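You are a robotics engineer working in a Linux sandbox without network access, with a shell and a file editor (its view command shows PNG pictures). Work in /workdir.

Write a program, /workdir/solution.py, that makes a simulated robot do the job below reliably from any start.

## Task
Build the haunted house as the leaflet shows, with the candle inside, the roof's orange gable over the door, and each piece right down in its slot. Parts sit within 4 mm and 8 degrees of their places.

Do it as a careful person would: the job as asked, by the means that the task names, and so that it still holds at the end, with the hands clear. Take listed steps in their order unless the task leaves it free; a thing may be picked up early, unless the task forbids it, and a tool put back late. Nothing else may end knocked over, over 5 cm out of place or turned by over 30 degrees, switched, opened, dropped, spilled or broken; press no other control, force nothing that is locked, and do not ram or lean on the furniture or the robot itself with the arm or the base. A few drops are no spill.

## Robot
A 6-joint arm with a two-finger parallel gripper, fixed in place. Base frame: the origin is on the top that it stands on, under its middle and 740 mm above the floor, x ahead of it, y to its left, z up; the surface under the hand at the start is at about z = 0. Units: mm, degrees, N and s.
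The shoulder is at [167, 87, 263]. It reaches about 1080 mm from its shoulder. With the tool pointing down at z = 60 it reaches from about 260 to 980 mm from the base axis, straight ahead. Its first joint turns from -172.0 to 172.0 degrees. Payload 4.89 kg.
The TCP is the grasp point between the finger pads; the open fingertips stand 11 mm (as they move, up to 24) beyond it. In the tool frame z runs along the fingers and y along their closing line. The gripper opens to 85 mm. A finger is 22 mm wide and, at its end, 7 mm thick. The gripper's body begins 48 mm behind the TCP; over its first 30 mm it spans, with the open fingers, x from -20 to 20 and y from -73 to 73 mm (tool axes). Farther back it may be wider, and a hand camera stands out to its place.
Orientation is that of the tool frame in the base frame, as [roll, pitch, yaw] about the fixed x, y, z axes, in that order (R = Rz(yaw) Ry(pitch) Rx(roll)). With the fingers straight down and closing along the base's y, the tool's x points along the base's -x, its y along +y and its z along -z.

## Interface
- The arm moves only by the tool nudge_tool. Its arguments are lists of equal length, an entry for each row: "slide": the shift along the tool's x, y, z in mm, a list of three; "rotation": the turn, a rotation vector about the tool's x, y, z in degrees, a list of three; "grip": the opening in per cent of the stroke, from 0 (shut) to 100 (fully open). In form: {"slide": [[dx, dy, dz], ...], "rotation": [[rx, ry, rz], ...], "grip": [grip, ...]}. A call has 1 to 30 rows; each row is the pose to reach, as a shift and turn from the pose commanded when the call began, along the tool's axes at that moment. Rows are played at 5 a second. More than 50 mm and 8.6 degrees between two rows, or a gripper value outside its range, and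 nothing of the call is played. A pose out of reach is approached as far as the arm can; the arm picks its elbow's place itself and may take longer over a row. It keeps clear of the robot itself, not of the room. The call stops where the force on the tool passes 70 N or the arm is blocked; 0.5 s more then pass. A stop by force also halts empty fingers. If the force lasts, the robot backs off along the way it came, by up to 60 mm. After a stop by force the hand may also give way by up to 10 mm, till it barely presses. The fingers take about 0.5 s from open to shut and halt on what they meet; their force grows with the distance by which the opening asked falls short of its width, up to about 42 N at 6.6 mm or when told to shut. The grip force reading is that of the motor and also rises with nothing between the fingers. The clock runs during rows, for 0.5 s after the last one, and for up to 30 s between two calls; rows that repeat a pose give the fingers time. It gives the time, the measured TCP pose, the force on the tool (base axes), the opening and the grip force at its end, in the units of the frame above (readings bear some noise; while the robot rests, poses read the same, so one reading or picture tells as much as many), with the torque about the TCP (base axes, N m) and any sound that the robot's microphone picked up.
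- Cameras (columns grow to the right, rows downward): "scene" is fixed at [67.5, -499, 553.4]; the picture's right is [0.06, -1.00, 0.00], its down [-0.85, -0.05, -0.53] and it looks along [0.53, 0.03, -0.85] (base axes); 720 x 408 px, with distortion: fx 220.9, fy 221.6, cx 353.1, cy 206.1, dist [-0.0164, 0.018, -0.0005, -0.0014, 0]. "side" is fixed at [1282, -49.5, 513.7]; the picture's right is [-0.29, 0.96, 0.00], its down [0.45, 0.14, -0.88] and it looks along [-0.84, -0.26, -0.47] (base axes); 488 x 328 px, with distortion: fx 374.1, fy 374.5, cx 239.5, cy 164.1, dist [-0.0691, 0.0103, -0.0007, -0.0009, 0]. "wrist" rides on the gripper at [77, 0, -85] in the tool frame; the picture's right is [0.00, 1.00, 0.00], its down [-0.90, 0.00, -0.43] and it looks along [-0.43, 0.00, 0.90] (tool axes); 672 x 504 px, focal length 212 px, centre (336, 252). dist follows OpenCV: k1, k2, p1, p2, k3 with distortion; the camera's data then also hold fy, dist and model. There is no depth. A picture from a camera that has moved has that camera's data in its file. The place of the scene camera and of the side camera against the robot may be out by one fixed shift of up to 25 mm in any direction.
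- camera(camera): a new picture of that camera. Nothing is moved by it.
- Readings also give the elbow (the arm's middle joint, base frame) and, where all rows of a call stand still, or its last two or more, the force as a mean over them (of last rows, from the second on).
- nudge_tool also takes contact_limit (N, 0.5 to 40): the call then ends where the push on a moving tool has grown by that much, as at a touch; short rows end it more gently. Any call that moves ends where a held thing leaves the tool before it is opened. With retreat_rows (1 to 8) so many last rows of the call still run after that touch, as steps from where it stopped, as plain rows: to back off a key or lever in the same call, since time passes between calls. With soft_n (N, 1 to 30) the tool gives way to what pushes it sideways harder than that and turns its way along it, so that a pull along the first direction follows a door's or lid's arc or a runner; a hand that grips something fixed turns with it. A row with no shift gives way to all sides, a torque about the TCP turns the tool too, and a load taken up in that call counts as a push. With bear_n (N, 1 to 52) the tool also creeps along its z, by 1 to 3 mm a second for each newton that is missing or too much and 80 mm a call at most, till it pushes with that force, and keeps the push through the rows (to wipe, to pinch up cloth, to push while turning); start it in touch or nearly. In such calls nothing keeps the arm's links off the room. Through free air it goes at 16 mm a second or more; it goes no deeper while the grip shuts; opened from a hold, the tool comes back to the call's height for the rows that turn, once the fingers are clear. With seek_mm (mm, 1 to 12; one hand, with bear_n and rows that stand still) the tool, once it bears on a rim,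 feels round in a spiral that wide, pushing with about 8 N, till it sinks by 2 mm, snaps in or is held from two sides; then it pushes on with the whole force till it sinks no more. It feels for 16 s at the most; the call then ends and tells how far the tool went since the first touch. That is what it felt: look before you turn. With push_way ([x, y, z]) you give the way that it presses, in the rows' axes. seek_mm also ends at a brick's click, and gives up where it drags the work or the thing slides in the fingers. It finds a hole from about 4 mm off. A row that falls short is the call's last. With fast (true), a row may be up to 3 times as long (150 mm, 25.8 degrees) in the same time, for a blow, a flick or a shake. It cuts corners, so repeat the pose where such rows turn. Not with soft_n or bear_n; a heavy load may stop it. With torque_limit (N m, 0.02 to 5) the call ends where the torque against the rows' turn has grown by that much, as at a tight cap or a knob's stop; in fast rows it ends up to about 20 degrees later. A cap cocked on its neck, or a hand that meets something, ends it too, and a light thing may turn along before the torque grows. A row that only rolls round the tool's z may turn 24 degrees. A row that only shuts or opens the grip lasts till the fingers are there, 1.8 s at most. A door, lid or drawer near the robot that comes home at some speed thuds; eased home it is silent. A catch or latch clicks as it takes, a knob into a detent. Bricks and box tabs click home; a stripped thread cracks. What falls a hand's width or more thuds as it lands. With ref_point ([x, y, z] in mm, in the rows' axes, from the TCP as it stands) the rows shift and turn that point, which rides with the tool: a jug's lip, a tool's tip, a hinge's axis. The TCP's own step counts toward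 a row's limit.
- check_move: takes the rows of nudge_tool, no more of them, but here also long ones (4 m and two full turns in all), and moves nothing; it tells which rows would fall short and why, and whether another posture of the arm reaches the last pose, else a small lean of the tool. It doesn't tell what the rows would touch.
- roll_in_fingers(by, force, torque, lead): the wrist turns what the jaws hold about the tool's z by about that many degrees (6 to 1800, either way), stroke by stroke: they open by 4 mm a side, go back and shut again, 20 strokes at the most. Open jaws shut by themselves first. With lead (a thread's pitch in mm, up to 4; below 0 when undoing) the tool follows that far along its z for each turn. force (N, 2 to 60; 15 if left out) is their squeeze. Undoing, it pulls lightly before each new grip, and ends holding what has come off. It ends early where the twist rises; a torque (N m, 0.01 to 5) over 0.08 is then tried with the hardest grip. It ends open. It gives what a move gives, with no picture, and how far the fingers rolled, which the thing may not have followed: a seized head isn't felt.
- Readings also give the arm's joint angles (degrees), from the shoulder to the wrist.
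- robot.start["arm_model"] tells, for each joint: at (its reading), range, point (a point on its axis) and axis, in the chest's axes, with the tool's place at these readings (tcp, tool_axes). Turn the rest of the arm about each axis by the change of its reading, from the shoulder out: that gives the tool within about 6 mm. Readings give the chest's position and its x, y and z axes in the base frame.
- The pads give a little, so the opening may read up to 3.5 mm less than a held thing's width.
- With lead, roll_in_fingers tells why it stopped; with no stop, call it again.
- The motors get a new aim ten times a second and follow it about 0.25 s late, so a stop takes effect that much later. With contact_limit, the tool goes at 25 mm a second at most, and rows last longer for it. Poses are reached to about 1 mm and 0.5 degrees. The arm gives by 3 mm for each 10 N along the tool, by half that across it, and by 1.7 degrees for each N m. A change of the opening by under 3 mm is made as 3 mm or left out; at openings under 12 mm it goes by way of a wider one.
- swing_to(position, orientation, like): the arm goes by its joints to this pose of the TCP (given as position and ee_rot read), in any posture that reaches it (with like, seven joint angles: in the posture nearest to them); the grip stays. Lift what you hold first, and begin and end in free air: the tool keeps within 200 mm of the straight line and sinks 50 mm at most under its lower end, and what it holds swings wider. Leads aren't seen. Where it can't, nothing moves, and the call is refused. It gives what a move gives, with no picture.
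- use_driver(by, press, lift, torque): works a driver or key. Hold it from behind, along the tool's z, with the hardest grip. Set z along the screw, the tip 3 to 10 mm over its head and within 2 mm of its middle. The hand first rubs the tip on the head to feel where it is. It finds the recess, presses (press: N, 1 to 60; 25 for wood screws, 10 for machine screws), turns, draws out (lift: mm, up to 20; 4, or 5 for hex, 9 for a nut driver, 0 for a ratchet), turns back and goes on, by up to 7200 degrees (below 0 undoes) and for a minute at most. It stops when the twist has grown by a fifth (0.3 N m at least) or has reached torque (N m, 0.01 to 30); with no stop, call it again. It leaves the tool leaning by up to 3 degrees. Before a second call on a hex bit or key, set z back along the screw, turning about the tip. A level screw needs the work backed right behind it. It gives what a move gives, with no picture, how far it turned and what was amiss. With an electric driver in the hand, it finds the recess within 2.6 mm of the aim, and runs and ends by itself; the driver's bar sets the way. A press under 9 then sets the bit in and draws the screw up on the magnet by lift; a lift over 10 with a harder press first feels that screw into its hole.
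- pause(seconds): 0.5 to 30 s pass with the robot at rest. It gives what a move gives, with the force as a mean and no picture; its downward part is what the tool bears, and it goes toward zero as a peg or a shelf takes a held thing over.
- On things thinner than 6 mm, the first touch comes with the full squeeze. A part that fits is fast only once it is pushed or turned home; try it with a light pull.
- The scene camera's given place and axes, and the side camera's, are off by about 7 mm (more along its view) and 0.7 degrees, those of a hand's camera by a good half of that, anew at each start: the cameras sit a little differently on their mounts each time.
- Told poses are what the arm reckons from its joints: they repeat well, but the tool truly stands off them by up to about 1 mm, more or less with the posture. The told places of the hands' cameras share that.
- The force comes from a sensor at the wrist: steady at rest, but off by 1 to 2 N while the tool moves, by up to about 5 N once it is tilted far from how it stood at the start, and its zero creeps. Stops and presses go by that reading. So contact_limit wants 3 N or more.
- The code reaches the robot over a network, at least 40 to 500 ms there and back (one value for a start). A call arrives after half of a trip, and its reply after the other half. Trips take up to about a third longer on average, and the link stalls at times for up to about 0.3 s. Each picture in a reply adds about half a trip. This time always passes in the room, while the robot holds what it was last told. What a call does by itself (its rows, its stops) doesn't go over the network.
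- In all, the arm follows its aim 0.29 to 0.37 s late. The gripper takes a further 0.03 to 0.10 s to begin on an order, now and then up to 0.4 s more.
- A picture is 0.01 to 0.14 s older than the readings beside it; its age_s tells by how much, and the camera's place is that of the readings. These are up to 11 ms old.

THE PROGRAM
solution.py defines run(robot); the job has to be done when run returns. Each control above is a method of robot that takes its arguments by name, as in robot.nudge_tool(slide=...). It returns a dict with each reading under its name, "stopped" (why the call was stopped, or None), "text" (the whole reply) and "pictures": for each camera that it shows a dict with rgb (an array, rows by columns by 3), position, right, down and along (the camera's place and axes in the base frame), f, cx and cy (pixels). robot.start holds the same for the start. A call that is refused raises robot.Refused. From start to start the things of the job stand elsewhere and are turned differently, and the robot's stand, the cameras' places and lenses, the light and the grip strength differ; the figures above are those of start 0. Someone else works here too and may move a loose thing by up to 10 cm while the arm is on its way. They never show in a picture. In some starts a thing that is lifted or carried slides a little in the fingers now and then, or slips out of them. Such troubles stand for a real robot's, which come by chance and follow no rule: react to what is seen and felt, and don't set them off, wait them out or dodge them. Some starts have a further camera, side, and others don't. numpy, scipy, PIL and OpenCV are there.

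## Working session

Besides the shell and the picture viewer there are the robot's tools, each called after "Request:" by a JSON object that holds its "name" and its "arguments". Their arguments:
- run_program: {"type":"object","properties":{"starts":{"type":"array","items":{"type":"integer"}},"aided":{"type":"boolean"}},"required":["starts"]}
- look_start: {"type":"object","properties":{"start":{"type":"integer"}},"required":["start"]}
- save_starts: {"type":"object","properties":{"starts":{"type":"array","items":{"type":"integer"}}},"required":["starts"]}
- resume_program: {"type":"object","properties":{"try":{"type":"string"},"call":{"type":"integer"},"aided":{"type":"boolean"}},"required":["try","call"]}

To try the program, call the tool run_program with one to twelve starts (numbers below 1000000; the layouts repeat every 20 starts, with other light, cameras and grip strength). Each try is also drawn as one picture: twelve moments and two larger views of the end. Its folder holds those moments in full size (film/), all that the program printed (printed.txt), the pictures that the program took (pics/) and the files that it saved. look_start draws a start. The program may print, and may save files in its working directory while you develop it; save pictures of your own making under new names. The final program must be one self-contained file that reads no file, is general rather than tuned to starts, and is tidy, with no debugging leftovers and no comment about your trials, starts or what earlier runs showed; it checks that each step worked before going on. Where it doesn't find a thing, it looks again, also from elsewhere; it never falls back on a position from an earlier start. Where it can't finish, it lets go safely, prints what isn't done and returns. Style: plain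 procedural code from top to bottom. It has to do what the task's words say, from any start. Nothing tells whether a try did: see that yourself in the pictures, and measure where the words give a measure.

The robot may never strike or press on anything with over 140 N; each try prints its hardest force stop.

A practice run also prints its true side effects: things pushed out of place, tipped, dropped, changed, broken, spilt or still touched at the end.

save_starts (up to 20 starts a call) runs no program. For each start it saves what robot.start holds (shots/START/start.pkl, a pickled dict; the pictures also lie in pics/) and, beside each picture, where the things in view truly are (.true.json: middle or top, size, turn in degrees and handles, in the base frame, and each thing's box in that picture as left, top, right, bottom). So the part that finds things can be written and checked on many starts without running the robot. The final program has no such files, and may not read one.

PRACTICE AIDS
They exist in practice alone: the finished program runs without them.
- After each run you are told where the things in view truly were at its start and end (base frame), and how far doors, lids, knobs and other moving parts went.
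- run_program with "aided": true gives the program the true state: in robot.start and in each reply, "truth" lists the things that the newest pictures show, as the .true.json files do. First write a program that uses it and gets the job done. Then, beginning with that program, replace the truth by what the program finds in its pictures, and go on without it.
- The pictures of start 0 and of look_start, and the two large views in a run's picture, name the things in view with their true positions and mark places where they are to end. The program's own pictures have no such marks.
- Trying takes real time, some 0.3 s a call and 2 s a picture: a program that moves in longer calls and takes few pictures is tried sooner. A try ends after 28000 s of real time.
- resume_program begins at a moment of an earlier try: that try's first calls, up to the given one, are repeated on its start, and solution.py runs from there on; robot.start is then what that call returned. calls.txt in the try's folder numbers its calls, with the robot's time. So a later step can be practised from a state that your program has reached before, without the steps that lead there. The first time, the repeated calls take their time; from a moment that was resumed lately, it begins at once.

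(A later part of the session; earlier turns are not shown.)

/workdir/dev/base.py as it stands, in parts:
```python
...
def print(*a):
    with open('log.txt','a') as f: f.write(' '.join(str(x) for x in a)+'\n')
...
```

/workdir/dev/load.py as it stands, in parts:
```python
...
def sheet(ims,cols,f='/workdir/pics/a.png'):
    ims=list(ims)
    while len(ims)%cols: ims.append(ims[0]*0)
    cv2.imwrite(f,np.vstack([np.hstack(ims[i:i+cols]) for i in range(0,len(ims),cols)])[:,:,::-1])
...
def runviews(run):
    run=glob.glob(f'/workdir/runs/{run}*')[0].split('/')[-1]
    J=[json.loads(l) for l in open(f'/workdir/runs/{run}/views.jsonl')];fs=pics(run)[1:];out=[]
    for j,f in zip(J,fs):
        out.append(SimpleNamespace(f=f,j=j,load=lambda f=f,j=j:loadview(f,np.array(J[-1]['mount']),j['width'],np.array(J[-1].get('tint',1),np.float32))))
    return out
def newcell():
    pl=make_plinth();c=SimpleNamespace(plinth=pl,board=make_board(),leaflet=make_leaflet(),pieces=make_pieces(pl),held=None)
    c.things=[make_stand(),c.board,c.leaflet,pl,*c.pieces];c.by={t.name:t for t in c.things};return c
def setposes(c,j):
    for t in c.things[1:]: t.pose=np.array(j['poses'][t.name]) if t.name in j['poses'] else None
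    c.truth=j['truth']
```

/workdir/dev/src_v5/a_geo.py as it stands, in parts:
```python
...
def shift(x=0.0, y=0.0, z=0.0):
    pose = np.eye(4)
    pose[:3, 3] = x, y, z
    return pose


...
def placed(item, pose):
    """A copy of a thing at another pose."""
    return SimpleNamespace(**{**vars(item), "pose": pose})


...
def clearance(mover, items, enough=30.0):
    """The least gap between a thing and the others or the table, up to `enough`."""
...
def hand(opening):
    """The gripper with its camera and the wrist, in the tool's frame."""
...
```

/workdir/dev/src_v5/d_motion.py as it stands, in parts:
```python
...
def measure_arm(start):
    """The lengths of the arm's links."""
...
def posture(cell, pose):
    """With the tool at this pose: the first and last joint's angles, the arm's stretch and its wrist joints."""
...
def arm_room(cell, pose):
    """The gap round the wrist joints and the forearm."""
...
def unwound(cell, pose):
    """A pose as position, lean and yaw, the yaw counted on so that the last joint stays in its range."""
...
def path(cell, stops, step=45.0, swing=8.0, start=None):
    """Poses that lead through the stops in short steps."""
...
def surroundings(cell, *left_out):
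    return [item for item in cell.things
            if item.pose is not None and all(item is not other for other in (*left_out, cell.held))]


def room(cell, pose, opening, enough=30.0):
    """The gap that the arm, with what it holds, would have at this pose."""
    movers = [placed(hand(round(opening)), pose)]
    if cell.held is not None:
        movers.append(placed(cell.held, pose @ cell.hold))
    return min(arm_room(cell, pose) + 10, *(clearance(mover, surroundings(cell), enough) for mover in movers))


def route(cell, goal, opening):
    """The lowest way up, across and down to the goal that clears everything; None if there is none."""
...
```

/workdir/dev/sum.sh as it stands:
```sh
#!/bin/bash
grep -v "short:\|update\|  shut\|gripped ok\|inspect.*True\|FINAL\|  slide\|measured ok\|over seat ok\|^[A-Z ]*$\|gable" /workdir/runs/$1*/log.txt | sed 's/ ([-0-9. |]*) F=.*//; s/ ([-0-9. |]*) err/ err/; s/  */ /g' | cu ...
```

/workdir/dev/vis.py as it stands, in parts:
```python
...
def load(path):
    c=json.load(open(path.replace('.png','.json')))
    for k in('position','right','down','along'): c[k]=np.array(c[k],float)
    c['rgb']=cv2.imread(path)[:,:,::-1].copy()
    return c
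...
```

```bash
cd /workdir; export OMP_NUM_THREADS=1 OPENBLAS_NUM_THREADS=1; cat dev/sim.py | head -60; cat > dev/t14.py <<'E'
exec(open('/workdir/dev/load.py').read())
import pickle
V=runviews('030_start144');c=newcell()
st=pickle.load(open(glob.glob('/workdir/shots/*/start.pkl')[0],'rb'))
c.arm=measure_arm(st)
j=V[104].j;j2=V[105].j;print(j['n'],j2['n'])
setposes(c,j);c.held=c.by['right fence'];c.hold=np.array(j['hold']);c.width=30;c.tool=shift(z=16)@np.array(j['tool']);goal=np.array(j2['tool'])
print(unwound(c,c.tool).round(),unwound(c,goal).round())
reachable=lambda c,s:True
stops=route(c,goal,30);print([s[:3,3].round() for s in stops])
for p in path(c,stops):
    print(unwound(c,p).round(),'room %.0f arm %.0f'%(room(c,p,30),arm_room(c,p)),{i.name:round(clearance(placed(hand(30),p),[i],100)) for i in (c.by['roof'],c.by['bat'],c.by['chimney'])},posture(c,p).joints.round().tolist())
E
python dev/t14.py; grep -n "" runs/030_start144/calls.txt | awk '/camera/{n++} n>=105&&n<=106' | head -30
```

```text
__name__='x'
exec(open('/workdir/dev/load.py').read())
import pickle
def log(*a): pass
def reachable(cell,stops): return all(within_range(cell,s) for s in stops)
LAY={0:(490,-254,180),3:(440,-304,180),5:(490,-304,180),2:(491,61,-135),12:(455,25,-135)}
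def scene(start,upto):
    st=pickle.load(open(f'/workdir/shots/{start}/start.pkl','rb'));c=newcell();c.arm=measure_arm(st);c.tool=tool_pose(st);c.width=c.opening=85;c.camera=CAM
    T={}
    for f in glob.glob(f'/workdir/shots/{start}/pics/*.true.json'):
        J=json.load(open(f));T.update({t['name']:t for t in (J if isinstance(J,list) else J['things'])})
    t=T['house plinth'];c.plinth.pose=c.board.pose=c.leaflet.pose=shift(*t['centre'][:2])@turn(z=t['yaw'])
    c.rest=c.plinth.pose@shift(0,-30,300)@turn(z=-90)@FLIP
    for p in c.pieces: p.on,p.failed,p.lost_at=((c.board,p.holders[0]) if p.flat else None),[],None
    for n,k in (('candle','flameless candle'),('roof','house roof'),('chimney','chimney')):
        t=T[k];p=c.by[n];r=p.rests[2] if t['tilt']>45 else p.rests[0]
        p.pose=shift(*t['centre'][:2],floor_heights(c.things[1:4],np.array([t['centre']]))[0])@turn(z=t['yaw'])@r
    for p in c.pieces:
        if p.name==upto: break
        p.on=(p.base,p.seat)
    follow(c);return c
def ears(P):
    P=[tuple(p) for p in P];out=[];cr=lambda a,b,c:(b[0]-a[0])*(c[1]-a[1])-(b[1]-a[1])*(c[0]-a[0])
    if all(cr(P[i-2],P[i-1],P[i])>=-1e-9 for i in range(len(P))): return [np.array(P)]
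    while len(P)>3:
        c=[]
        for i in range(len(P)):
            a,b,d=P[i-2],P[i-1],P[i]
            if cr(a,b,d)>=-1e-9 and not any(cr(a,b,q)>=-1e-9 and cr(b,d,q)>=-1e-9 and cr(d,a,q)>=-1e-9 for q in P if q not in(a,b,d)): c.append((norm(np.subtract(a,d)),i))
        i=min(c)[1]
        if cr(P[i-2],P[i-1],P[i])>1e-6: out.append(np.array([P[i-2],P[i-1],P[i]]))
        P.pop(i-1)
    return out+([np.array(P)] if abs(cr(*P))>1e-6 else [])
def body(item,k,free,assets):
    g=''
    for s in item.solids:
        n=len(s.corners)//2
        for T in ears(np.delete(s.corners[:n],s.axis,1)):
            V=np.vstack([np.insert(T,s.axis,l,1) for l in (s.low[s.axis],s.high[s.axis])])/1000
            assets.append(f'<mesh name="m{len(assets)}" vertex="{" ".join(map(str,V.ravel()))}"/>');g+=f'<geom type="mesh" mesh="m{len(assets)-1}"/>'
    q=Rotation.from_matrix(item.pose[:3,:3]).as_quat()[[3,0,1,2]]
    return f'<body pos="{" ".join(map(str,item.pose[:3,3]/1000))}" quat="{" ".join(map(str,q))}">{"<freejoint/>" if free else ""}{g}</body>'
def fall(c,p,pose,v=(0,0,0),w=(0,0,0),extra=()):
    import mujoco
    A=[];B=body(placed(p,pose),0,True,A)+''.join(body(t,0,False,A) for t in [*surroundings(c,p),*extra])
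    m=mujoco.MjModel.from_xml_string(f'<mujoco><option timestep="0.0005" cone="elliptic"/><default><geom density="600" friction="0.5 0.005 0.0005" condim="6" solref="0.003 0.7"/></default><asset>{"".join(A)}</asset><worldbody><geom type="plane" size="3 3 1"/>{B}</worldbody></mujoco>')
    d=mujoco.MjData(m);d.qvel[:3]=np.array(v)/1000;d.qvel[3:6]=w
    for i in range(8):
        mujoco.mj_step(m,d,800)
        if abs(d.qvel).max()<0.02: break
    T=shift(*d.qpos[:3]*1000);T[:3,:3]=Rotation.from_quat(d.qpos[[4,5,6,3]]).as_matrix();return T
def draw(c,extra=(),eye=(150,-330,330),at=(0,0,30),size=(520,390),f=480,mark=None,K=None):
    K=c.board.pose if K is None else K;e,a=moved(K,np.array(eye,float)),moved(K,np.array(at,float));z=(a-e)/norm(a-e);x=np.cross(z,[0,0,1]);x/=norm(x)
    P=np.eye(4);P[:3]=np.column_stack([x,np.cross(z,x),z,e]);v=SimpleNamespace(pose=P,focal=f,centre=np.array(size)/2,size=np.array(size))
    im=np.full((size[1],size[0],3),255,'uint8');items=[t for t in surroundings(c) if t.name!='leaflet']+list(extra)
    for t in items:
        pts,uv,n=seen_edges(t,t.pose,v,[o for o in items if o is not t]);d=n[:,::-1]*[1,-1]*2
        col=(255,0,0) if t is mark else (0,0,255) if t.name=='hand' else (90,90,90)
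        for u,dd in zip(uv,d): cv2.line(im,tuple(((u-dd)*16).astype(int)),tuple(((u+dd)*16).astype(int)),col,1,cv2.LINE_AA,4)
    return im
105 106
[ 434. -217.   64.   -1.   -1.   -0.   99.] [431. -74.  65.   0.   0.   0. 180.]
[array([ 434., -217.,  260.]), array([431., -74., 260.]), array([431., -74.,  65.])]
[ 434. -217.  103.   -1.   -1.   -0.   99.] room -0 arm 94 {'roof': 22, 'bat': 20, 'chimney': 79} [[431.0, -213.0, 345.0], [364.0, -138.0, 343.0], [265.0, -228.0, 343.0]]
[ 434. -217.  142.   -1.   -1.   -0.   99.] room -1 arm 129 {'roof': 43, 'bat': 31, 'chimney': 91} [[431.0, -213.0, 384.0], [364.0, -138.0, 382.0], [265.0, -228.0, 382.0]]
[ 434. -217.  181.   -1.   -1.   -0.   99.] room 4 arm 140 {'roof': 47, 'bat': 55, 'chimney': 100} [[431.0, -213.0, 423.0], [364.0, -138.0, 421.0], [265.0, -228.0, 421.0]]
[ 434. -217.  220.   -1.   -1.   -0.   99.] room 15 arm 141 {'roof': 53, 'bat': 60, 'chimney': 100} [[431.0, -213.0, 462.0], [364.0, -138.0, 460.0], [265.0, -228.0, 460.0]]
[ 434. -217.  260.   -1.   -1.   -0.   99.] room 29 arm 141 {'roof': 78, 'bat': 66, 'chimney': 100} [[431.0, -213.0, 502.0], [364.0, -138.0, 500.0], [265.0, -228.0, 500.0]]
[ 434. -204.  260.   -1.   -1.   -0.  106.] room 30 arm 141 {'roof': 88, 'bat': 76, 'chimney': 100} [[431.0, -200.0, 502.0], [363.0, -127.0, 500.0], [265.0, -219.0, 500.0]]
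[ 433. -191.  260.   -1.   -0.   -0.  114.] room 30 arm 142 {'roof': 99, 'bat': 85, 'chimney': 100} [[431.0, -188.0, 502.0], [361.0, -116.0, 500.0], [266.0, -210.0, 500.0]]
[ 433. -178.  260.   -1.   -0.   -0.  121.] room 30 arm 143 {'roof': 100, 'bat': 95, 'chimney': 100} [[432.0, -175.0, 502.0], [360.0, -105.0, 500.0], [266.0, -201.0, 500.0]]
[ 433. -165.  260.   -1.   -0.   -0.  129.] room 30 arm 143 {'roof': 100, 'bat': 100, 'chimney': 100} [[432.0, -163.0, 502.0], [358.0, -94.0, 501.0], [267.0, -193.0, 501.0]]
[ 433. -152.  260.   -1.   -0.   -0.  136.] room 30 arm 144 {'roof': 100, 'bat': 100, 'chimney': 100} [[432.0, -150.0, 502.0], [357.0, -84.0, 501.0], [268.0, -184.0, 501.0]]
[ 432. -139.  260.   -0.   -0.   -0.  143.] room 30 arm 144 {'roof': 100, 'bat': 100, 'chimney': 100} [[432.0, -138.0, 502.0], [355.0, -73.0, 501.0], [269.0, -176.0, 501.0]]
[ 432. -126.  260.   -0.    0.    0.  151.] room 30 arm 144 {'roof': 100, 'bat': 100, 'chimney': 100} [[432.0, -125.0, 502.0], [354.0, -63.0, 501.0], [270.0, -168.0, 501.0]]
[ 432. -113.  260.   -0.    0.    0.  158.] room 30 arm 143 {'roof': 100, 'bat': 100, 'chimney': 100} [[432.0, -112.0, 502.0], [352.0, -52.0, 502.0], [272.0, -159.0, 502.0]]
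[ 432. -100.  260.   -0.    0.    0.  165.] room 30 arm 143 {'roof': 100, 'bat': 100, 'chimney': 100} [[432.0, -100.0, 502.0], [351.0, -42.0, 502.0], [273.0, -151.0, 502.0]]
[431. -87. 260.  -0.   0.   0. 173.] room 30 arm 143 {'roof': 100, 'bat': 100, 'chimney': 100} [[433.0, -87.0, 502.0], [349.0, -32.0, 502.0], [275.0, -143.0, 502.0]]
[431. -74. 260.   0.   0.   0. 180.] room 30 arm 143 {'roof': 100, 'bat': 100, 'chimney': 100} [[433.0, -75.0, 502.0], [348.0, -22.0, 502.0], [277.0, -136.0, 502.0]]
[431. -74. 221.   0.   0.   0. 180.] room 30 arm 141 {'roof': 100, 'bat': 100, 'chimney': 100} [[433.0, -75.0, 463.0], [348.0, -22.0, 463.0], [277.0, -136.0, 463.0]]
[431. -74. 182.   0.   0.   0. 180.] room 30 arm 141 {'roof': 100, 'bat': 100, 'chimney': 100} [[433.0, -75.0, 424.0], [348.0, -22.0, 424.0], [277.0, -136.0, 424.0]]
[431. -74. 143.   0.   0.   0. 180.] room 30 arm 143 {'roof': 100, 'bat': 100, 'chimney': 100} [[433.0, -75.0, 385.0], [348.0, -22.0, 385.0], [277.0, -136.0, 385.0]]
[431. -74. 104.   0.   0.   0. 180.] room 30 arm 159 {'roof': 80, 'bat': 80, 'chimney': 80} [[433.0, -75.0, 346.0], [348.0, -22.0, 346.0], [277.0, -136.0, 346.0]]
[431. -74.  65.   0.   0.   0. 180.] room 30 arm 155 {'roof': 41, 'bat': 41, 'chimney': 41} [[433.0, -75.0, 307.0], [348.0, -22.0, 307.0], [277.0, -136.0, 307.0]]
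605:605 991.6 s camera
606:606 993.6 s nudge_tool
607:607 993.9 s check_move
608:608 999.2 s nudge_tool
609:609 999.4 s camera
610:610 1003.9 s nudge_tool
611:611 1005.1 s nudge_tool
612:612 1007.2 s nudge_tool
613:613 1007.6 s check_move
614:614 1007.9 s check_move
615:615 1009.1 s nudge_tool
616:616 1013.2 s nudge_tool
```

```bash
cd /workdir; export OMP_NUM_THREADS=1 OPENBLAS_NUM_THREADS=1; cat >> dev/t14.py <<'E'
print('----')
for z in range(0,200,15):
    p=shift(z=z)@np.array(j['tool'])
    print(z,[(m.name,i.name,round(clearance(m,[i],100))) for m in (placed(hand(30),p),placed(c.held,p@c.hold)) for i in surroundings(c) if clearance(m,[i],100)<20])
print((inv(c.plinth.pose)@c.tool@c.hold).round(2))
ims=[cv2.imread(V[k].f)[:,:,::-1] for k in (103,104,105,106)]
sheet(ims,2)
E
python dev/t14.py | sed -n '/----/,$p'
```

```text
----
0 [('hand', 'board', 18), ('hand', 'plinth', 0), ('hand', 'roof', 6), ('right fence', 'board', 17), ('right fence', 'plinth', -1), ('right fence', 'door wall', 14), ('right fence', 'right wall', 5), ('right fence', 'ghost', 14)]
15 [('hand', 'plinth', 14), ('hand', 'roof', 8), ('right fence', 'plinth', 14), ('right fence', 'door wall', 14), ('right fence', 'right wall', 5), ('right fence', 'ghost', 12)]
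30 [('hand', 'roof', 9), ('right fence', 'door wall', 14), ('right fence', 'right wall', 5), ('right fence', 'ghost', 10)]
45 [('hand', 'roof', 13), ('right fence', 'door wall', 14), ('right fence', 'right wall', 5), ('right fence', 'roof', 10), ('right fence', 'ghost', 17)]
60 [('hand', 'bat', 20), ('right fence', 'door wall', 14), ('right fence', 'right wall', 5), ('right fence', 'roof', -2)]
75 [('right fence', 'door wall', 14), ('right fence', 'right wall', 5), ('right fence', 'roof', -2)]
90 [('right fence', 'door wall', 16), ('right fence', 'right wall', 14), ('right fence', 'roof', -1)]
105 [('right fence', 'door wall', 18), ('right fence', 'roof', 0)]
120 [('right fence', 'door wall', 20), ('right fence', 'roof', 3)]
135 [('right fence', 'roof', 4)]
150 [('right fence', 'roof', 4), ('right fence', 'bat', 19)]
165 [('right fence', 'roof', 15), ('right fence', 'bat', 15)]
180 [('right fence', 'bat', 14)]
195 [('right fence', 'bat', 17)]
[[-9.900e-01  1.000e-02 -1.600e-01  4.570e+00]
 [-1.600e-01 -2.000e-02  9.900e-01 -7.202e+01]
 [ 1.000e-02  1.000e+00  2.000e-02  4.227e+01]
 [ 0.000e+00  0.000e+00  0.000e+00  1.000e+00]]
```

View /workdir/pics/a.png

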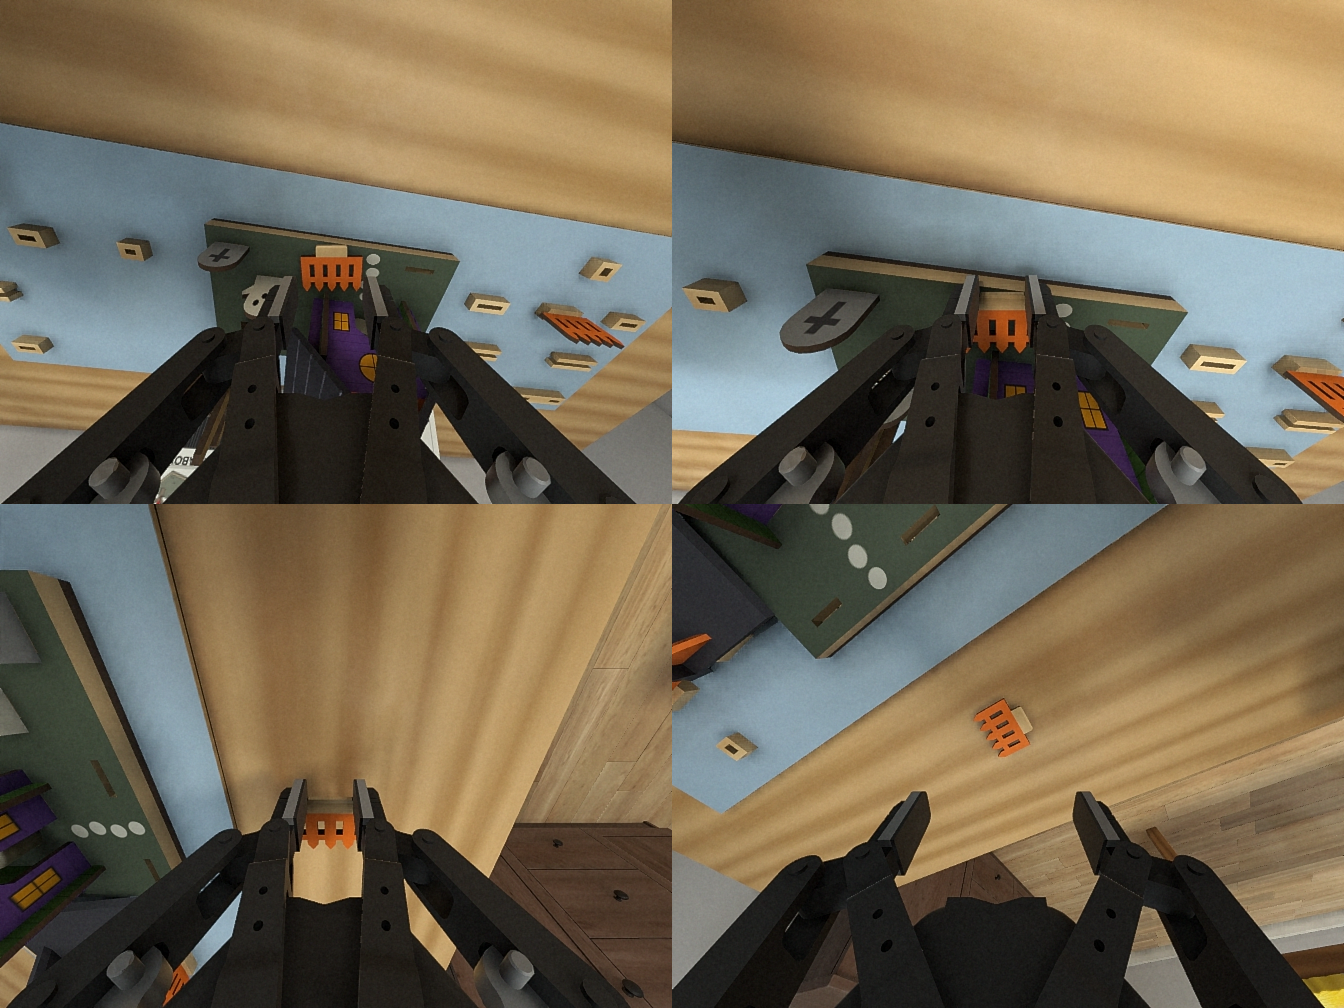

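```bash
cd /workdir; awk '/^ROOF/{n++} n>=4' runs/030_start144/log.txt | cut -c1-250 | grep -v "gripped\|measured\|shut\|over seat" | head -70
```

```text
ROOF
  confirm roof fit 0.74 paint 0.56 loose (-0.8 0.9 -0.5 | -0.1 0.5 -0.1) err [ 1.2 -0.4 -0.3] yaw -179.7 tilt 90/90
   gable -1.0 26.683258 24.825216 26.788214
     short: [711. -74. 125.] row 4, 5, 6, 7 (row 4: joint 3 at its end (1 is at the shoulder); short by 43.0 mm and 9.0 degrees; another posture of the arm reaches the last pose)
     short: [711. -74. 125.] row 9, 10, 11, 12 (row 9: joint 3 at its end (1 is at the shoulder); short by 59.0 mm and 17.0 degrees; another posture of the arm reaches the last pose)
  plan roof tested 58 6 [(41, 283, 2, 'table', 'w5', 'lean 0 0', 'room 6.9 6.9'), (2, 13, 0, 'seat', 'w18', 'lean 60 30', 'room 6.2 6.2')]
  hover roof 0.61 (-0.1 -0.0 0.1 | 0.0 0.0 -0.0)
  gap -0.2 (0.0 -0.4 0.2 | -0.1 0.2 0.2) F=[0.3, 0.5, 1.7] w=4.8 g=20 STOP
ROOF
  confirm roof fit 0.70 paint 0.53 loose (0.2 0.7 -0.3 | -0.0 -0.5 -0.4) err [0.5 0.2 0.3] yaw 0.3 tilt 90/90
   gable 1.0 62.34625 63.11577 68.11656
  plan roof tested 60 4 [(41, 187, 2, 'table', 'w5', 'lean 0 0', 'room 8.0 8.0'), (2, 13, 0, 'seat', 'w18', 'lean 60 30', 'room 6.2 6.2')]
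  hover roof 0.64 (-0.6 -0.0 0.4 | -0.0 -0.0 0.0)
  gap 0.4 (-0.0 0.1 -0.4 | -0.0 -0.1 0.2) F=[0.5, 0.5, 1.0] w=4.8 g=20 STOP
ROOF
  confirm roof fit 0.75 paint 0.60 loose (-0.4 -0.7 -0.4 | 0.2 0.3 0.1) err [ 0.4 -0.2 -0.6] yaw 0.1 tilt 90/90
   gable 1.0 52.941605 48.44467 48.851727
  plan roof tested 63 4 [(41, 139, 2, 'table', 'w5', 'lean 0 0', 'room 6.9 6.9'), (2, 13, 0, 'seat', 'w18', 'lean 60 30', 'room 6.2 6.2')]
  hover roof 0.6 (0.0 0.0 0.4 | -0.0 0.0 0.0)
  gap -0.5 (0.4 0.1 0.5 | -0.1 0.1 0.2) F=[-0.1, 1.2, 1.3] w=4.8 g=20 STOP
ROOF
  confirm roof fit 0.72 paint 0.62 loose (-0.3 -0.1 0.0 | 0.4 0.3 0.2) err [ 1.   0.5 -0.9] yaw 0.1 tilt 90/90
   gable 1.0 56.038643 55.099068 59.001408
  plan roof tested 64 4 [(41, 331, 32, 'table', 'w5', 'lean 0 0', 'room 8.0 8.0'), (32, 0, 0, 'seat', 'w18', 'lean 60 30', 'room 6.1 6.2')]
  hover roof 0.66 (0.1 0.0 0.2 | 0.0 0.0 -0.0)
  gap -0.8 (-0.5 0.2 0.8 | 0.2 -0.3 0.2) F=[0.3, 0.4, 0.2] w=4.8 g=19 STOP
ROOF
  confirm roof fit 0.73 paint 0.51 loose (0.5 0.6 -0.3 | 0.1 -0.5 0.2) err [ 1.2 -0.3 -0. ] yaw 0.3 tilt 90/90
   gable 1.0 80.60171 68.911545 63.20668
  plan roof tested 54 4 [(41, 186, 27, 'table', 'w5', 'lean 0 0', 'room 8.0 8.0'), (27, 0, 0, 'seat', 'w18', 'lean 60 30', 'room 6.2 6.2')]
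  hover roof 0.71 (0.2 -0.0 -0.5 | -0.0 -0.0 0.0)
  gap 0.2 (-0.3 -0.2 -0.2 | 0.0 -0.3 -0.2) F=[-0.3, 0.6, 1.1] w=4.8 g=20 STOP
ROOF
  confirm roof fit 0.69 paint 0.61 loose (-0.1 -0.4 -0.5 | 0.1 0.3 -0.1) err [ 0.2 -0.4 -0. ] yaw -0.5 tilt 90/90
     short: [330. -23. 208.] row 3, 4 (row 3: the arm would meet the robot's body; short by 18.0 mm and 19.0 degrees; no clear posture reaches the last pose from here; it does with the tool turned by [-10.0, 9.0, -7.0] degrees ab
     short: [311. -54. 208.] row 3, 4 (row 3: the arm would meet the robot's body; short by 25.0 mm and 20.0 degrees; no clear posture reaches the last pose from here; it does with the tool turned by [-13.0, 4.0, -7.0] degrees ab
   gable 1.0 31.18126 29.010406 29.947777
     short: [ 696. -109.  125.] row 4, 5, 6 (row 4: joint 3 at its end (1 is at the shoulder); short by 18.0 mm and 4.0 degrees; another posture of the arm reaches the last pose)
     short: [ 696. -109.  125.] row 7, 8, 9 (row 7: joint 3 at its end (1 is at the shoulder); short by 23.0 mm and 5.0 degrees; another posture of the arm reaches the last pose)
  plan roof tested 66 6 [(41, 138, 22, 'table', 'w5', 'lean 0 0', 'room 6.9 6.9'), (22, 13, 0, 'seat', 'w18', 'lean 60 30', 'room 6.2 6.2')]
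  hover roof 0.18 (-3.1 0.0 -0.3 | 0.0 0.0 0.0)
SETBACK the roof is no longer where it was
SKIP roof
   update plinth 0.87 (0.0 -0.1 0.0 | 0.0 0.0 -0.0) err [1.1 0.  0. ] yaw -0.3 tilt 0/0
  inspect door wall 0.71 share 0.90 True err [ 1.2 -0.2 -0. ] yaw -0.3 tilt 0/0
  inspect window wall 0.70 share 1.29 True err [ 0.8 -0.2 -0. ] yaw -0.3 tilt 0/0
  inspect right wall 0.76 share 1.16 True err [ 1.  0. -0.] yaw -0.3 tilt 0/0
  inspect left wall 0.75 share 1.12 True err [ 1.  -0.4 -0. ] yaw -0.3 tilt 0/0
  inspect trunk 0.58 share 1.41 True err [ 1.  -0.6  0.3] yaw -0.3 tilt 0/0
  inspect crown 0.64 share 1.71 True err [-0.  -0.6 -0. ] yaw -0.3 tilt 0/0
  inspect gravestone 0.80 share 0.96 True err [1.4 0.5 0.3] yaw -0.3 tilt 0/0
  inspect ghost 0.68 share 1.07 True err [1.3 0.3 0.3] yaw -0.3 tilt 0/0
  inspect right fence 0.55 share 1.17 True err [ 1.5  0.1 -0.2] yaw -179.3 tilt 0/0
LEFT FENCE
  confirm left fence fit 0.70 paint 0.29 board (-0.1 0.4 -0.4 | 0.0 -0.0 -0.2) err [ 1.1 -0.4 -0.6] yaw -0.2 tilt 0/0
  plan left fence tested 6 2 [(22, 169, 0, 'seat', 'w60', 'lean 0 0', 'room 8.0 6.3')]
  slide (0.0 0.0 -0.0 | 0.0 -2.0 0.0) 240
   update plinth 0.93 (0.3 -0.4 0.0 | 0.0 0.0 0.0) err [0.9 0.4 0. ] yaw -0.3 tilt 0/0
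  gap 9.8 (0.1 -0.2 -9.8 | 0.0 -0.2 0.2) F=[0.2, 0.3, 0.1] w=59.9 g=22 STOP
  gap -0.5 (-0.2 0.7 0.5 | -0.1 0.3 -0.3) F=[0.3, 0.3, 1.0] w=59.9 g=22 STOP
LEFT FENCE
   update plinth 0.89 (-0.8 -0.1 0.0 | 0.0 0.0 -0.1) err [0.6 0.5 0. ] yaw -0.3 tilt 0/0
  confirm left fence fit 0.69 paint 0.35 plinth (0.1 0.1 -0.8 | -0.6 -0.1 -0.8) err [ 0.9 -0.2 -1. ] yaw -0.1 tilt 1/0
   update plinth 0.86 (-0.2 0.4 0.0 | 0.0 0.0 -0.0) err [0.8 0.2 0. ] yaw -0.4 tilt 0/0
  inspect door wall 0.70 share 0.90 True err [ 0.9 -0.1 -0. ] yaw -0.4 tilt 0/0
  inspect window wall 0.69 share 1.29 True err [ 0.4 -0.1 -0. ] yaw -0.4 tilt 0/0
  inspect right wall 0.75 share 1.16 True err [ 0.7  0.2 -0. ] yaw -0.4 tilt 0/0
  inspect left wall 0.73 share 1.12 True err [ 0.7 -0.3 -0. ] yaw -0.4 tilt 0/0
  inspect trunk 0.57 share 1.41 True err [ 0.6 -0.4  0.3] yaw -0.4 tilt 0/0
  inspect crown 0.61 share 1.71 True err [ 0.6 -0.4 -0. ] yaw -0.4 tilt 0/0
```

```bash
cd /workdir; for s in 142 149 151; do echo "== $s"; dev/sum.sh 030_start$s 170 | grep -B4 -A7 SETBACK; done
```

```text
== 142
9.7 9.7 9.8  felt ok d=[ 0.2 -0.1 0.5] tilt 0/0 w=4.8
-0.3  confirm bat fit 0.43 paint 0.71 loose err [ -8.8 8.3 -16.7] yaw 2.0 tilt 40/0
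 plan bat tested 5 2 [(20, 171, 0, 'seat', 'w69', 'lean 25 15', 'room 8.0 8.0')]
 hover bat 0.15 (-1.2 -2.7 2.3 | 0.0 0.0 0.0)
SETBACK the bat is no longer where it was
 confirm bat fit 0.24 paint 0.26 loose err [ -12.7 45.3 -113.3] yaw 167.4 tilt 57/0
 search bat 67 [495. 144. 0.] [0.28, 0.22, 0.22, 0.16]
 search bat 70 [413. 138. 0.] [0.49, 0.32, 0.25, 0.27]
 confirm bat fit 0.42 paint 0.66 loose err [ -6.3 5.5 -12.5] yaw -178.8 tilt 36/0
 plan bat tested 14 2 [(20, 169, 0, 'seat', 'w69', 'lean 36 0', 'room 8.0 8.0')]
 hover bat 0.11 (0.1 1.6 1.2 | 0.0 -0.0 0.0)
SETBACK the bat is no longer where it was
 confirm bat fit 0.25 paint 0.33 loose err [-17.4 10.9 -61.5] yaw -2.5 tilt 58/0
 search bat 81 [491. 110. 0.] [0.33, 0.28, 0.27, 0.25]
 confirm bat fit 0.30 paint 0.37 loose err [ 101.9 -217.7 -153.7] yaw 121.0 tilt 76/10
 search bat 86 [413. 138. 0.] [0.32, 0.33, 0.3, 0.27]
 confirm bat fit 0.30 paint 0.29 loose err [ 58.3 -296.7 -120.5] yaw -46.7 tilt 125/0
 search bat 91 [575. -24. 0.] [0.25, 0.29, 0.24, 0.23]
 search bat 94 [250. 18. 0.] [0.29, 0.25, 0.22, 0.21]
== 149
 confirm roof fit 0.70 paint 0.81 loose err [-0.4 -0. 0.6] yaw -0.2 tilt 0/0
 plan roof tested 4 2 [(41, 7, 0, 'seat', 'w18', 'lean 0 0', 'room 8.0 8.0')]
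 hover roof 0.81 (-0.7 -0.3 -0.0 | -0.0 -0.0 -0.0)
 met F=[0.3, 0.0, 1.1] w=31.2 g=1 STOP off (-0.8 -0.5 -10.3 | -0.0 -0.1 -0.1)
SETBACK the fingers met something near the roof
 confirm roof fit 0.73 paint 0.86 loose err [-0.2 -0. -0.1] yaw 179.9 tilt 0/0
 confirm roof fit 0.75 paint 0.83 loose err [-0.1 -0.3 0.4] yaw 0.0 tilt 0/0
 plan roof tested 4 2 [(41, 9, 0, 'seat', 'w18', 'lean 10 10', 'room 7.6 7.6')]
 hover roof 0.82 (-0.4 -0.4 0.0 | 0.0 -0.0 -0.0)
1.1  confirm roof fit 0.74 paint 0.84 plinth err [ 0.9 -0.4 0.5] yaw -0.3 tilt 0/0
 confirm bat fit 0.67 paint 0.61 board err [0.2 0. 1.3] yaw 0.0 tilt 0/0
 plan bat tested 4 2 [(20, 0, 0, 'seat', 'w5', 'lean 0 0', 'room 8.0 8.0')]
== 151
-0.0  confirm crown fit 0.63 paint 0.74 plinth err [-0.3 0.8 -0.2] yaw 0.6 tilt 0/0
 confirm gravestone fit 0.86 paint 0.78 board err [-0.2 0.3 0.3] yaw -0.9 tilt 0/0
 plan gravestone tested 4 2 [(20, 0, 0, 'seat', 'w5', 'lean 0 0', 'room 8.0 6.2')]
 stopped F=[0.7, 0.3, 0.7] w=0.0 g=32 STOP stopped in row 5: the held thing left the tool; the commanded pose is now the measured one
SETBACK the gravestone slipped out of the fingers
 search gravestone 88 [ 812. -274. 0.] [0.9, 0.9, 0.2, 0.17]
 confirm gravestone fit 0.86 paint 0.81 board err [-0.5 0.5 0.6] yaw 179.5 tilt 1/0
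 plan gravestone tested 4 2 [(20, 1, 0, 'seat', 'w5', 'lean 0 0', 'room 8.0 6.2')]
-0.0  confirm gravestone fit 0.89 paint 0.61 plinth err [0.3 0.1 0.2] yaw 179.9 tilt 0/0
 confirm ghost fit 0.78 paint 0.75 board err [ 0.4 0.5 -0.2] yaw -0.3 tilt 0/0
 plan ghost tested 324 6 [(22, 219, 4, 'holder', 'w41', 'lean 15 15', 'room 8.0 7.3'), (4, 0, 0, 'seat', 'w5', 'lean 0 0', 'room 3.7 3.5')]
 stopped F=[0.8, 1.0, 0.4] w=29.3 g=0 STOP stopped in row 6: the held thing left the tool; the commanded pose is now the measured one
SETBACK the ghost slipped out of the fingers
 search ghost 102 [ 82. -398. 0.] [0.83, 0.82, 0.82, 0.82]
 confirm ghost fit 0.83 paint 0.82 loose err [ 0.6 0.4 -0.6] yaw -0.2 tilt 89/90
 plan ghost tested 884 12 [(22, 455, 15, 'table', 'w41', 'lean 1 0', 'room 3.6 4.0'), (15, 642, 3, 'holder', 'w41', 'lean 45 45', 'room 4.0 8.0'), (3, 218, 5, 'holder', '
 hover ghost 0.84 (-0.1 -0.0 0.0 | 0.0 -0.0 0.0)
0.1  confirm ghost fit 0.80 paint 0.68 loose err [-0.4 0. -0. ] yaw -0.0 tilt 90/90
 plan ghost tested 765 8 [(22, 642, 3, 'holder', 'w41', 'lean 45 45', 'room 4.2 8.0'), (3, 218, 5, 'holder', 'w41', 'lean 15 15', 'room 8.0 7.3'), (5, 73, 1, 'seat', 'w5'
 hover ghost 0.83 (0.0 -0.0 0.4 | 0.0 -0.0 -0.0)
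```

```bash
cd /workdir; cat src/c_vision.py
```

```text
# ---------------------------------------------------------------- pictures

SLIDING = np.array([30, 30, 0, 0, 0, 15])      # how far x, y, z and the turns about them may be out
ROCKING = np.array([30, 30, 10, 20, 20, 15])
NUDGED = np.array([3, 3, 0, 0, 0, 0])
DIRECTIONS = 8


def gradients(rgb):
    return [cv2.Sobel(rgb, -1, dx, 1 - dx, ksize=1) / 2 for dx in (1, 0)]


def make_view(picture, mount, tint, gripper):
    """A wrist picture with its camera's pose and the weakest edge that stands out from its grain."""
    told = camera_pose(picture)
    rgb = cv2.GaussianBlur(picture["rgb"].astype(np.float32), (0, 0), 0.6) / tint
    grain = np.percentile(norm(np.dstack(gradients(rgb)), axis=2), 25)
    return SimpleNamespace(told=told, pose=told @ mount, rgb=rgb, gripper=gripper, weakest=max(3 * grain, 2.5),
                           focal=picture["f"], centre=np.array([picture["cx"], picture["cy"]]),
                           size=np.array(rgb.shape[1::-1]))


def project(view, points):
    local = moved(inv(view.pose), points)
    return view.centre + view.focal * local[..., :2] / np.maximum(local[..., 2:], 1)


def in_picture(view, pixels, margin=4):
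    return ((pixels > margin) & (pixels < view.size - 1 - margin)).all(axis=-1)


def sample(image, pixels):
    return cv2.remap(image, pixels.astype(np.float32), None, cv2.INTER_CUBIC, borderMode=cv2.BORDER_REPLICATE)


def facing(edges, eyes):
    """For each eye, the edges that it can see: the outline of a round part, else those of a face turned to it."""
    first, second = (eyes @ edges[:, i:i + 3].T - (edges[:, :3] * edges[:, i:i + 3]).sum(axis=1) for i in (6, 9))
    return np.where(edges[:, 12] > 0, first * second < 0, np.maximum(first, second) > 0.12 * norm(eyes, axis=1)[:, None])


def seen_edges(item, pose, view, others=()):
    """The item's visible edge points, their pixels, and the directions across the edges there."""
    eye = view.pose[:3, 3]
    edges = item.edges[facing(item.edges, moved(inv(pose), eye[None]))[0]]
    points = moved(pose, edges[:, :3])
    pixels = project(view, points)
    along = project(view, moved(pose, edges[:, :3] + edges[:, 3:6])) - pixels
    length = norm(along, axis=1)
    keep = in_picture(view, pixels) & (length > 0.15) & ~hidden([placed(item, pose), *others], points, eye)
    return edges[keep, :3], pixels[keep], along[keep][:, ::-1] * [1, -1] / length[keep, None]


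def edges_in_view(item, views, others):
    return sum(len(seen_edges(item, item.pose, view, [view.gripper, *others])[0]) for view in views)


def nearest_edges(view, pixels, normals, reach):
    """How many pixels along its normal each point is from an edge in the picture, and its strength."""
    steps = np.arange(-reach - 0.5, reach + 0.6, 0.5)
    line = pixels[:, None] + normals[:, None] * steps[:, None]
    across, down = ((sample(view.rgb, line + step) - sample(view.rgb, line - step)) / 2 for step in np.eye(2))
    u, v = normals[:, None, :1], normals[:, None, 1:]
    strength, aslant = norm(across * u + down * v, axis=2), norm(across * v - down * u, axis=2)
    before, here, after = strength[:, :-2], strength[:, 1:-1], strength[:, 2:]
    peaks = (here >= before) & (here > after) & (here > view.weakest) & (here > 1.3 * aslant[:, 1:-1])
    merit = peaks * np.sqrt(here) * np.exp(-(steps[1:-1] / reach) ** 2)
    best = np.arange(len(pixels)), merit.argmax(axis=1)
    bend = np.minimum(before[best] - 2 * here[best] + after[best], -1e-6)
    offsets = steps[1:-1][best[1]] + np.clip(0.25 * (before[best] - after[best]) / bend, -0.5, 0.5)
    return offsets, here[best] * peaks[best]


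def edge_pairs(item, pose, view, others, reach):
    """Model points matched with edges in the picture: points, edge pixels, normals and weights."""
    points, pixels, normals = seen_edges(item, pose, view, [view.gripper, *others])
    if len(points) == 0:
        return points, pixels, normals, np.zeros(0)
    offsets, strength = nearest_edges(view, pixels, normals, reach)
    return points, pixels + normals * offsets[:, None], normals, strength / (strength + view.weakest)


def misfit(view, pose, pairs):
    points, pixels, normals, weights = pairs
    return ((project(view, moved(pose, points)) - pixels) * normals).sum(axis=1) * weights


def agreement(item, pose, views, others):
    """The share of the item's visible edges that the pictures show just where they should be."""
    found = total = 0
    for view in views:
        points, pixels, normals, weights = edge_pairs(item, pose, view, others, 1.5)
        offsets = misfit(view, pose, (points, pixels, normals, 1))
        found += ((weights > 0) * np.exp(-(offsets / 0.9) ** 2)).sum()
        total += len(points)
    return found / max(total, 25)


def adjusted(pose, middle, change):
    """The pose after a shift, and a turn about the thing's middle."""
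    frame = shift(*moved(pose, middle))
    return frame @ shift(*change[:3]) @ turn(*change[3:]) @ inv(frame) @ pose


def refine(item, pose, views, others, freedom, reaches=(3, 2, 1.5, 1.5)):
    """Pulls a pose onto the edges in the pictures; returns it with how well it agrees."""
    spread = np.diag(freedom)[:, freedom > 0]
    for reach in reaches:
        pairs = [edge_pairs(item, pose, view, others, reach) for view in views]

        def errors(change):
            trial = adjusted(pose, item.middle, spread @ change)
            return np.concatenate([misfit(v, trial, p) for v, p in zip(views, pairs)] + [2 * change])

        change = least_squares(errors, np.zeros(spread.shape[1]), loss="soft_l1", f_scale=reach / 8, max_nfev=12).x
        pose = adjusted(pose, item.middle, spread @ change)
    return pose, agreement(item, pose, views, others)


def calibrate(plinth, views):
    """Finds the plinth's pose together with how the camera truly sits on its mount."""
    start, found = plinth.pose, np.zeros(9)

    def apply(values):
        mount = shift(*values[:3]) @ turn(*values[3:6])
        for view in views:
            view.pose = view.told @ mount
        plinth.pose = start @ shift(*values[6:8]) @ turn(z=values[8])
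        return mount

    for reach in (12, 8, 5, 3, 2, 1.5, 1.5):
        pairs = [edge_pairs(plinth, plinth.pose, view, [], reach) for view in views]

        def errors(values):
            apply(values)
            return np.concatenate([misfit(v, plinth.pose, p) for v, p in zip(views, pairs)]
                                  + [values[:3] / 20, values[3:6] / 2])

        found = least_squares(errors, found, loss="soft_l1", f_scale=reach / 8).x
        mount = apply(found)
    return mount, agreement(plinth, plinth.pose, views, [])


def colour_cast(plinth, views):
    """How much too strong the pictures' red, green and blue are, going by the plinth's paint."""
    points = moved(plinth.pose, plinth.inner)
    seen = np.vstack([sample(view.rgb, project(view, points)[None])[0] for view in views])
    tint = np.clip(np.median(seen / plinth.colour / (seen / plinth.colour).mean(axis=1)[:, None], axis=0), 0.8, 1.25)
    return tint.astype(np.float32)


def likeness(rgb, colour):
    """How much each pixel looks like this paint, from 0 to 1, in brighter or dimmer light."""
    def tones(values):
        red, green, blue = np.moveaxis(np.log(np.maximum(values, 0) + 5), -1, 0)
        return red - blue, green - (red + blue) / 2, (red + green + blue) / 3

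    (warm, green, light), (own_warm, own_green, own_light) = tones(rgb), tones(np.array(colour, np.float32))
    return np.exp(-((warm - own_warm) / (0.2 + 0.25 * abs(own_warm))) ** 2
                  - ((green - own_green) / (0.08 + 0.25 * abs(own_green))) ** 2 - ((light - own_light) / 0.8) ** 2)


def edge_maps(view):
    """For each of a few directions, how clearly an edge runs across it at or next to each pixel."""
    across, down = gradients(view.rgb)
    maps = np.zeros((DIRECTIONS, *view.rgb.shape[:2]), np.float32)
    for i in range(DIRECTIONS):
        u, v = float(np.cos(np.pi * i / DIRECTIONS)), float(np.sin(np.pi * i / DIRECTIONS))
        excess = np.maximum(norm(across * u + down * v, axis=2) - norm(across * v - down * u, axis=2) - view.weakest / 3, 0)
        maps[i] = cv2.dilate(excess / (excess + 1.5 * view.weakest), np.ones((2, 2)))
    return maps


def direction_layers(u, v):
    return np.round(np.arctan2(v, u) * (DIRECTIONS / np.pi)).astype(int) % DIRECTIONS


def nearest_pixels(view, x, y, z):
    """The rows and columns for points given in the camera's frame."""
    scale = np.float32(view.focal) / np.maximum(z, 1)
    return [np.clip(along * scale + np.float32(view.centre[i] + 0.5), 0, view.size[i] - 1).astype(int)
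            for i, along in ((1, y), (0, x))]


def painted_share(item, pose, views, others):
    """How well the colour inside the item's outline suits it."""
    values = []
    for view in views:
        points = moved(pose, item.inner)
        pixels = project(view, points)
        free = in_picture(view, pixels) & ~hidden([view.gripper, *others], points, view.pose[:3, 3])
        values += list(likeness(sample(view.rgb, pixels[None])[0], item.colour)[free])
    return np.mean(values) if values else 0.0


def clues_for(item, view, others):
    """Maps of a picture: how far the view is open, and the paint and edges that known things do not explain."""
    columns, rows = np.meshgrid(*(np.arange(1, size, 3) for size in view.size))
    rays = np.column_stack([(np.dstack([columns, rows]).reshape(-1, 2) - view.centre) / view.focal, np.ones(rows.size)])
    eye, ways = view.pose[:3, 3], rays @ view.pose[:3, :3].T
    to_table = eye[2] / np.maximum(-ways[:, 2], 0.2)
    ends = eye + ways * to_table[:, None]
    lookalikes = [other for other in others if other.name == "leaflet"
                  or other.colour and likeness(np.array(other.colour), item.colour) > 0.15]
    depth, taken = (cv2.resize(values.reshape(rows.shape).astype(np.float32), view.size, interpolation=cv2.INTER_NEAREST)
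                    for values in (to_table * open_share([view.gripper, *others], ends, eye), hidden(lookalikes, ends, eye)))
    depth[[0, -1]] = depth[:, [0, -1]] = 0
    paint = likeness(view.rgb, item.colour) * (1 - 0.8 * cv2.dilate(taken, np.ones((3, 3))))
    known = np.ones((DIRECTIONS, *depth.shape), np.uint8)
    for other in others:
        _, pixels, normals = seen_edges(other, other.pose, view, [rest for rest in others if rest is not other])
        for (pixel, (u, v)), veer in product(zip(pixels, normals), (-1, 0, 1)):
            stroke = np.round(pixel + [[3 * v, -3 * u], [-3 * v, 3 * u]]).astype(int)
            cv2.line(known[(direction_layers(u, v) + veer) % DIRECTIONS], *stroke, 2, 3)
    sharp = edge_maps(view) / known
    colour = cv2.blur(paint, (2, 2)) - 0.6 * cv2.blur(paint, (121, 121))
    return SimpleNamespace(view=view, depth=depth, sharp=np.uint8(255 * sharp), edges=None, colour=colour - 0.15,
                           promise=np.maximum(colour, 0) * cv2.blur(sharp.max(axis=0), (11, 11)))


def outstanding(layers, blur):
    """Blurred edge maps, less what is usual in their neighbourhood."""
    kernel = np.ones((2 * blur + 1, 2 * blur + 1))
    layers = (cv2.blur(np.float32(layer) + cv2.dilate(layer, kernel), kernel.shape) / 510 for layer in layers)
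    return np.array([np.float16(layer - 0.8 * cv2.blur(layer, (19, 19)) - 0.04) for layer in layers])


def rough_scores(item, poses, clues):
    """A quick score by edges and colour for the item at each of many poses."""
    edges = item.edges[np.linspace(0, len(item.edges) - 1, 110).astype(int)].astype(np.float32)
    points = np.insert(np.vstack([edges[:, :3], item.inner[:24]]), 3, 1, axis=1).astype(np.float32).T
    count, scores = len(edges), np.zeros(len(poses))
    for batch, clue in product(np.array_split(np.arange(len(poses)), len(poses) // 500 + 1), clues):
        local = (inv(clue.view.pose) @ poses[batch])[:, :3].astype(np.float32)
        x, y, z = (local[:, i] @ points for i in range(3))
        dx, dy, dz = (local[:, i, :3] @ edges[:, 3:6].T for i in range(3))
        eyes = -np.einsum("nij,ni->nj", local[:, :, :3], local[:, :, 3])
        turned_to = facing(edges, eyes)
        rows, columns = nearest_pixels(clue.view, x, y, z)
        visible = z < clue.depth[rows, columns] + 4
        layers = direction_layers(dy * z[:, :count] - dz * y[:, :count], dz * x[:, :count] - dx * z[:, :count])
        outline = np.float32(clue.edges[layers, rows[:, :count], columns[:, :count]]) * (visible[:, :count] & turned_to)
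        colour = clue.colour[rows[:, count:], columns[:, count:]] * visible[:, count:]
        shown = 0.25 + 0.75 * abs(eyes[:, 1]) / norm(eyes, axis=1) if item.flat else 1
        scores[batch] += shown * (outline.sum(axis=1) / (turned_to.sum(axis=1) + 1) + 0.4 * colour.mean(axis=1))
    return scores / len(clues)


def floor_heights(items, points):
    """The height of the level surface under each point: the table's, the board's or the plinth's."""
    heights = np.zeros(len(points))
    for item in items:
        if top := {"board": BOARD_TOP, "plinth": PLINTH_TOP}.get(item.name):
            heights = np.maximum(heights, top * (distance_to(item, points * [1, 1, 0] + [0, 0, top - 1]) < 0))
    return heights


def first_guesses(item, centre, reach, clues, others, tumbled, random):
    """Poses on spots that have the item's colour: at rest on a level floor or, if it has tumbled, anyhow."""
    spots = random.uniform([-reach, -reach, 0], [reach, reach, 200 if tumbled else 60], (100000, 3)) + [*centre[:2], 0]
    weights, seen = np.exp(-spots[:, 2] / 60), False
    for clue in clues:
        local = moved(inv(clue.view.pose), spots).T
        pixels = tuple(nearest_pixels(clue.view, *local))
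        visible = local[2] < clue.depth[pixels]
        weights, seen = weights * np.where(visible, clue.promise[pixels] + 0.01, 0.03) ** 1.5, seen | visible
    spots = random.choice(spots, 24000 if tumbled else 5000, p=weights * seen / (weights * seen).sum())
    poses = random.choice([*item.rests, *item.also_found], len(spots))
    poses[:, :3] = Rotation.from_euler("z", random.uniform(0, 7, (len(spots), 1))).as_matrix() @ poses[:, :3]
    poses[:, 2, 3] += floor_heights(others, spots)
    anyhow = random.random(len(spots)) < 0.7 * tumbled
    poses[anyhow, :3, :3] = Rotation.from_quat(random.normal(size=(anyhow.sum(), 4))).as_matrix()
    offsets = spots - np.einsum("nij,nj->ni", poses[:, :3, :3], random.choice(item.inner, len(spots)))
    poses[:, :2, 3], poses[anyhow, 2, 3] = offsets[:, :2], offsets[anyhow, 2]
    return np.float32(poses), anyhow


def vacant(item, others):
    """Whether a thing could be at its pose, which it cannot deep inside another thing or right on its twin."""
    middle = moved(item.pose, item.middle)
    return clearance(item, others, 5) > -7 and all(norm(moved(other.pose, other.middle) - middle) > 8
                                                   for other in others if other.colour == item.colour)


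def search(item, centre, reach, views, others, tumbled=True):
    """Lets many guesses climb toward a good match; returns the best poses with their fits, best first."""
    random = np.random.default_rng(0)
    clues = [clues_for(item, view, others) for view in views]
    poses, anyhow = map(np.concatenate, zip(*(first_guesses(item, centre, reach, clues, others, tumbled, random)
                                              for _ in range(10))))
    radius = norm(item.corners - item.middle, axis=1).max()
    for count, stride, blur in ((5000, 7, 3), (2000, 4, 2), (600, 2, 1), (120, 1, 0), (16, 0.7, 0)):
        for clue in clues:
            clue.edges = outstanding(clue.sharp, blur)
        scores = rough_scores(item, poses, clues)
        order = np.argsort(-scores)
        cells = np.round(np.hstack([poses[order, :3, 3], poses[order, :3, 2] * radius, anyhow[order, None] * 99]) / 12)
        best = order[np.sort(np.unique(cells, axis=0, return_index=True)[1])[:count]]
        poses, scores, anyhow = np.float64(poses[best]), scores[best], anyhow[best]
        for _ in range(25):
            steps = random.normal(size=(len(poses), 6)) * stride * random.uniform(0.2, 1, (len(poses), 1))
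            steps[~anyhow, 2:5] = 0
            trials = poses.copy()
            trials[:, :3, :3] = Rotation.from_rotvec(1.5 * steps[:, 3:] / radius).as_matrix() @ poses[:, :3, :3]
            trials[:, :3, 3] += steps[:, :3] + (poses - trials)[:, :3, :3] @ item.middle
            trial_scores = rough_scores(item, trials, clues)
            poses[trial_scores > scores] = trials[trial_scores > scores]
            scores = np.maximum(scores, trial_scores)
    results = [refine(item, pose, views, others, SLIDING if item.name == "plinth" else ROCKING) for pose in poses]
    scores = rough_scores(item, np.array([pose for pose, _ in results]), clues) * [fit ** 2 for _, fit in results]
    return [results[i][::-1] for i in np.argsort(-scores) if vacant(placed(item, results[i][0]), others)]
```

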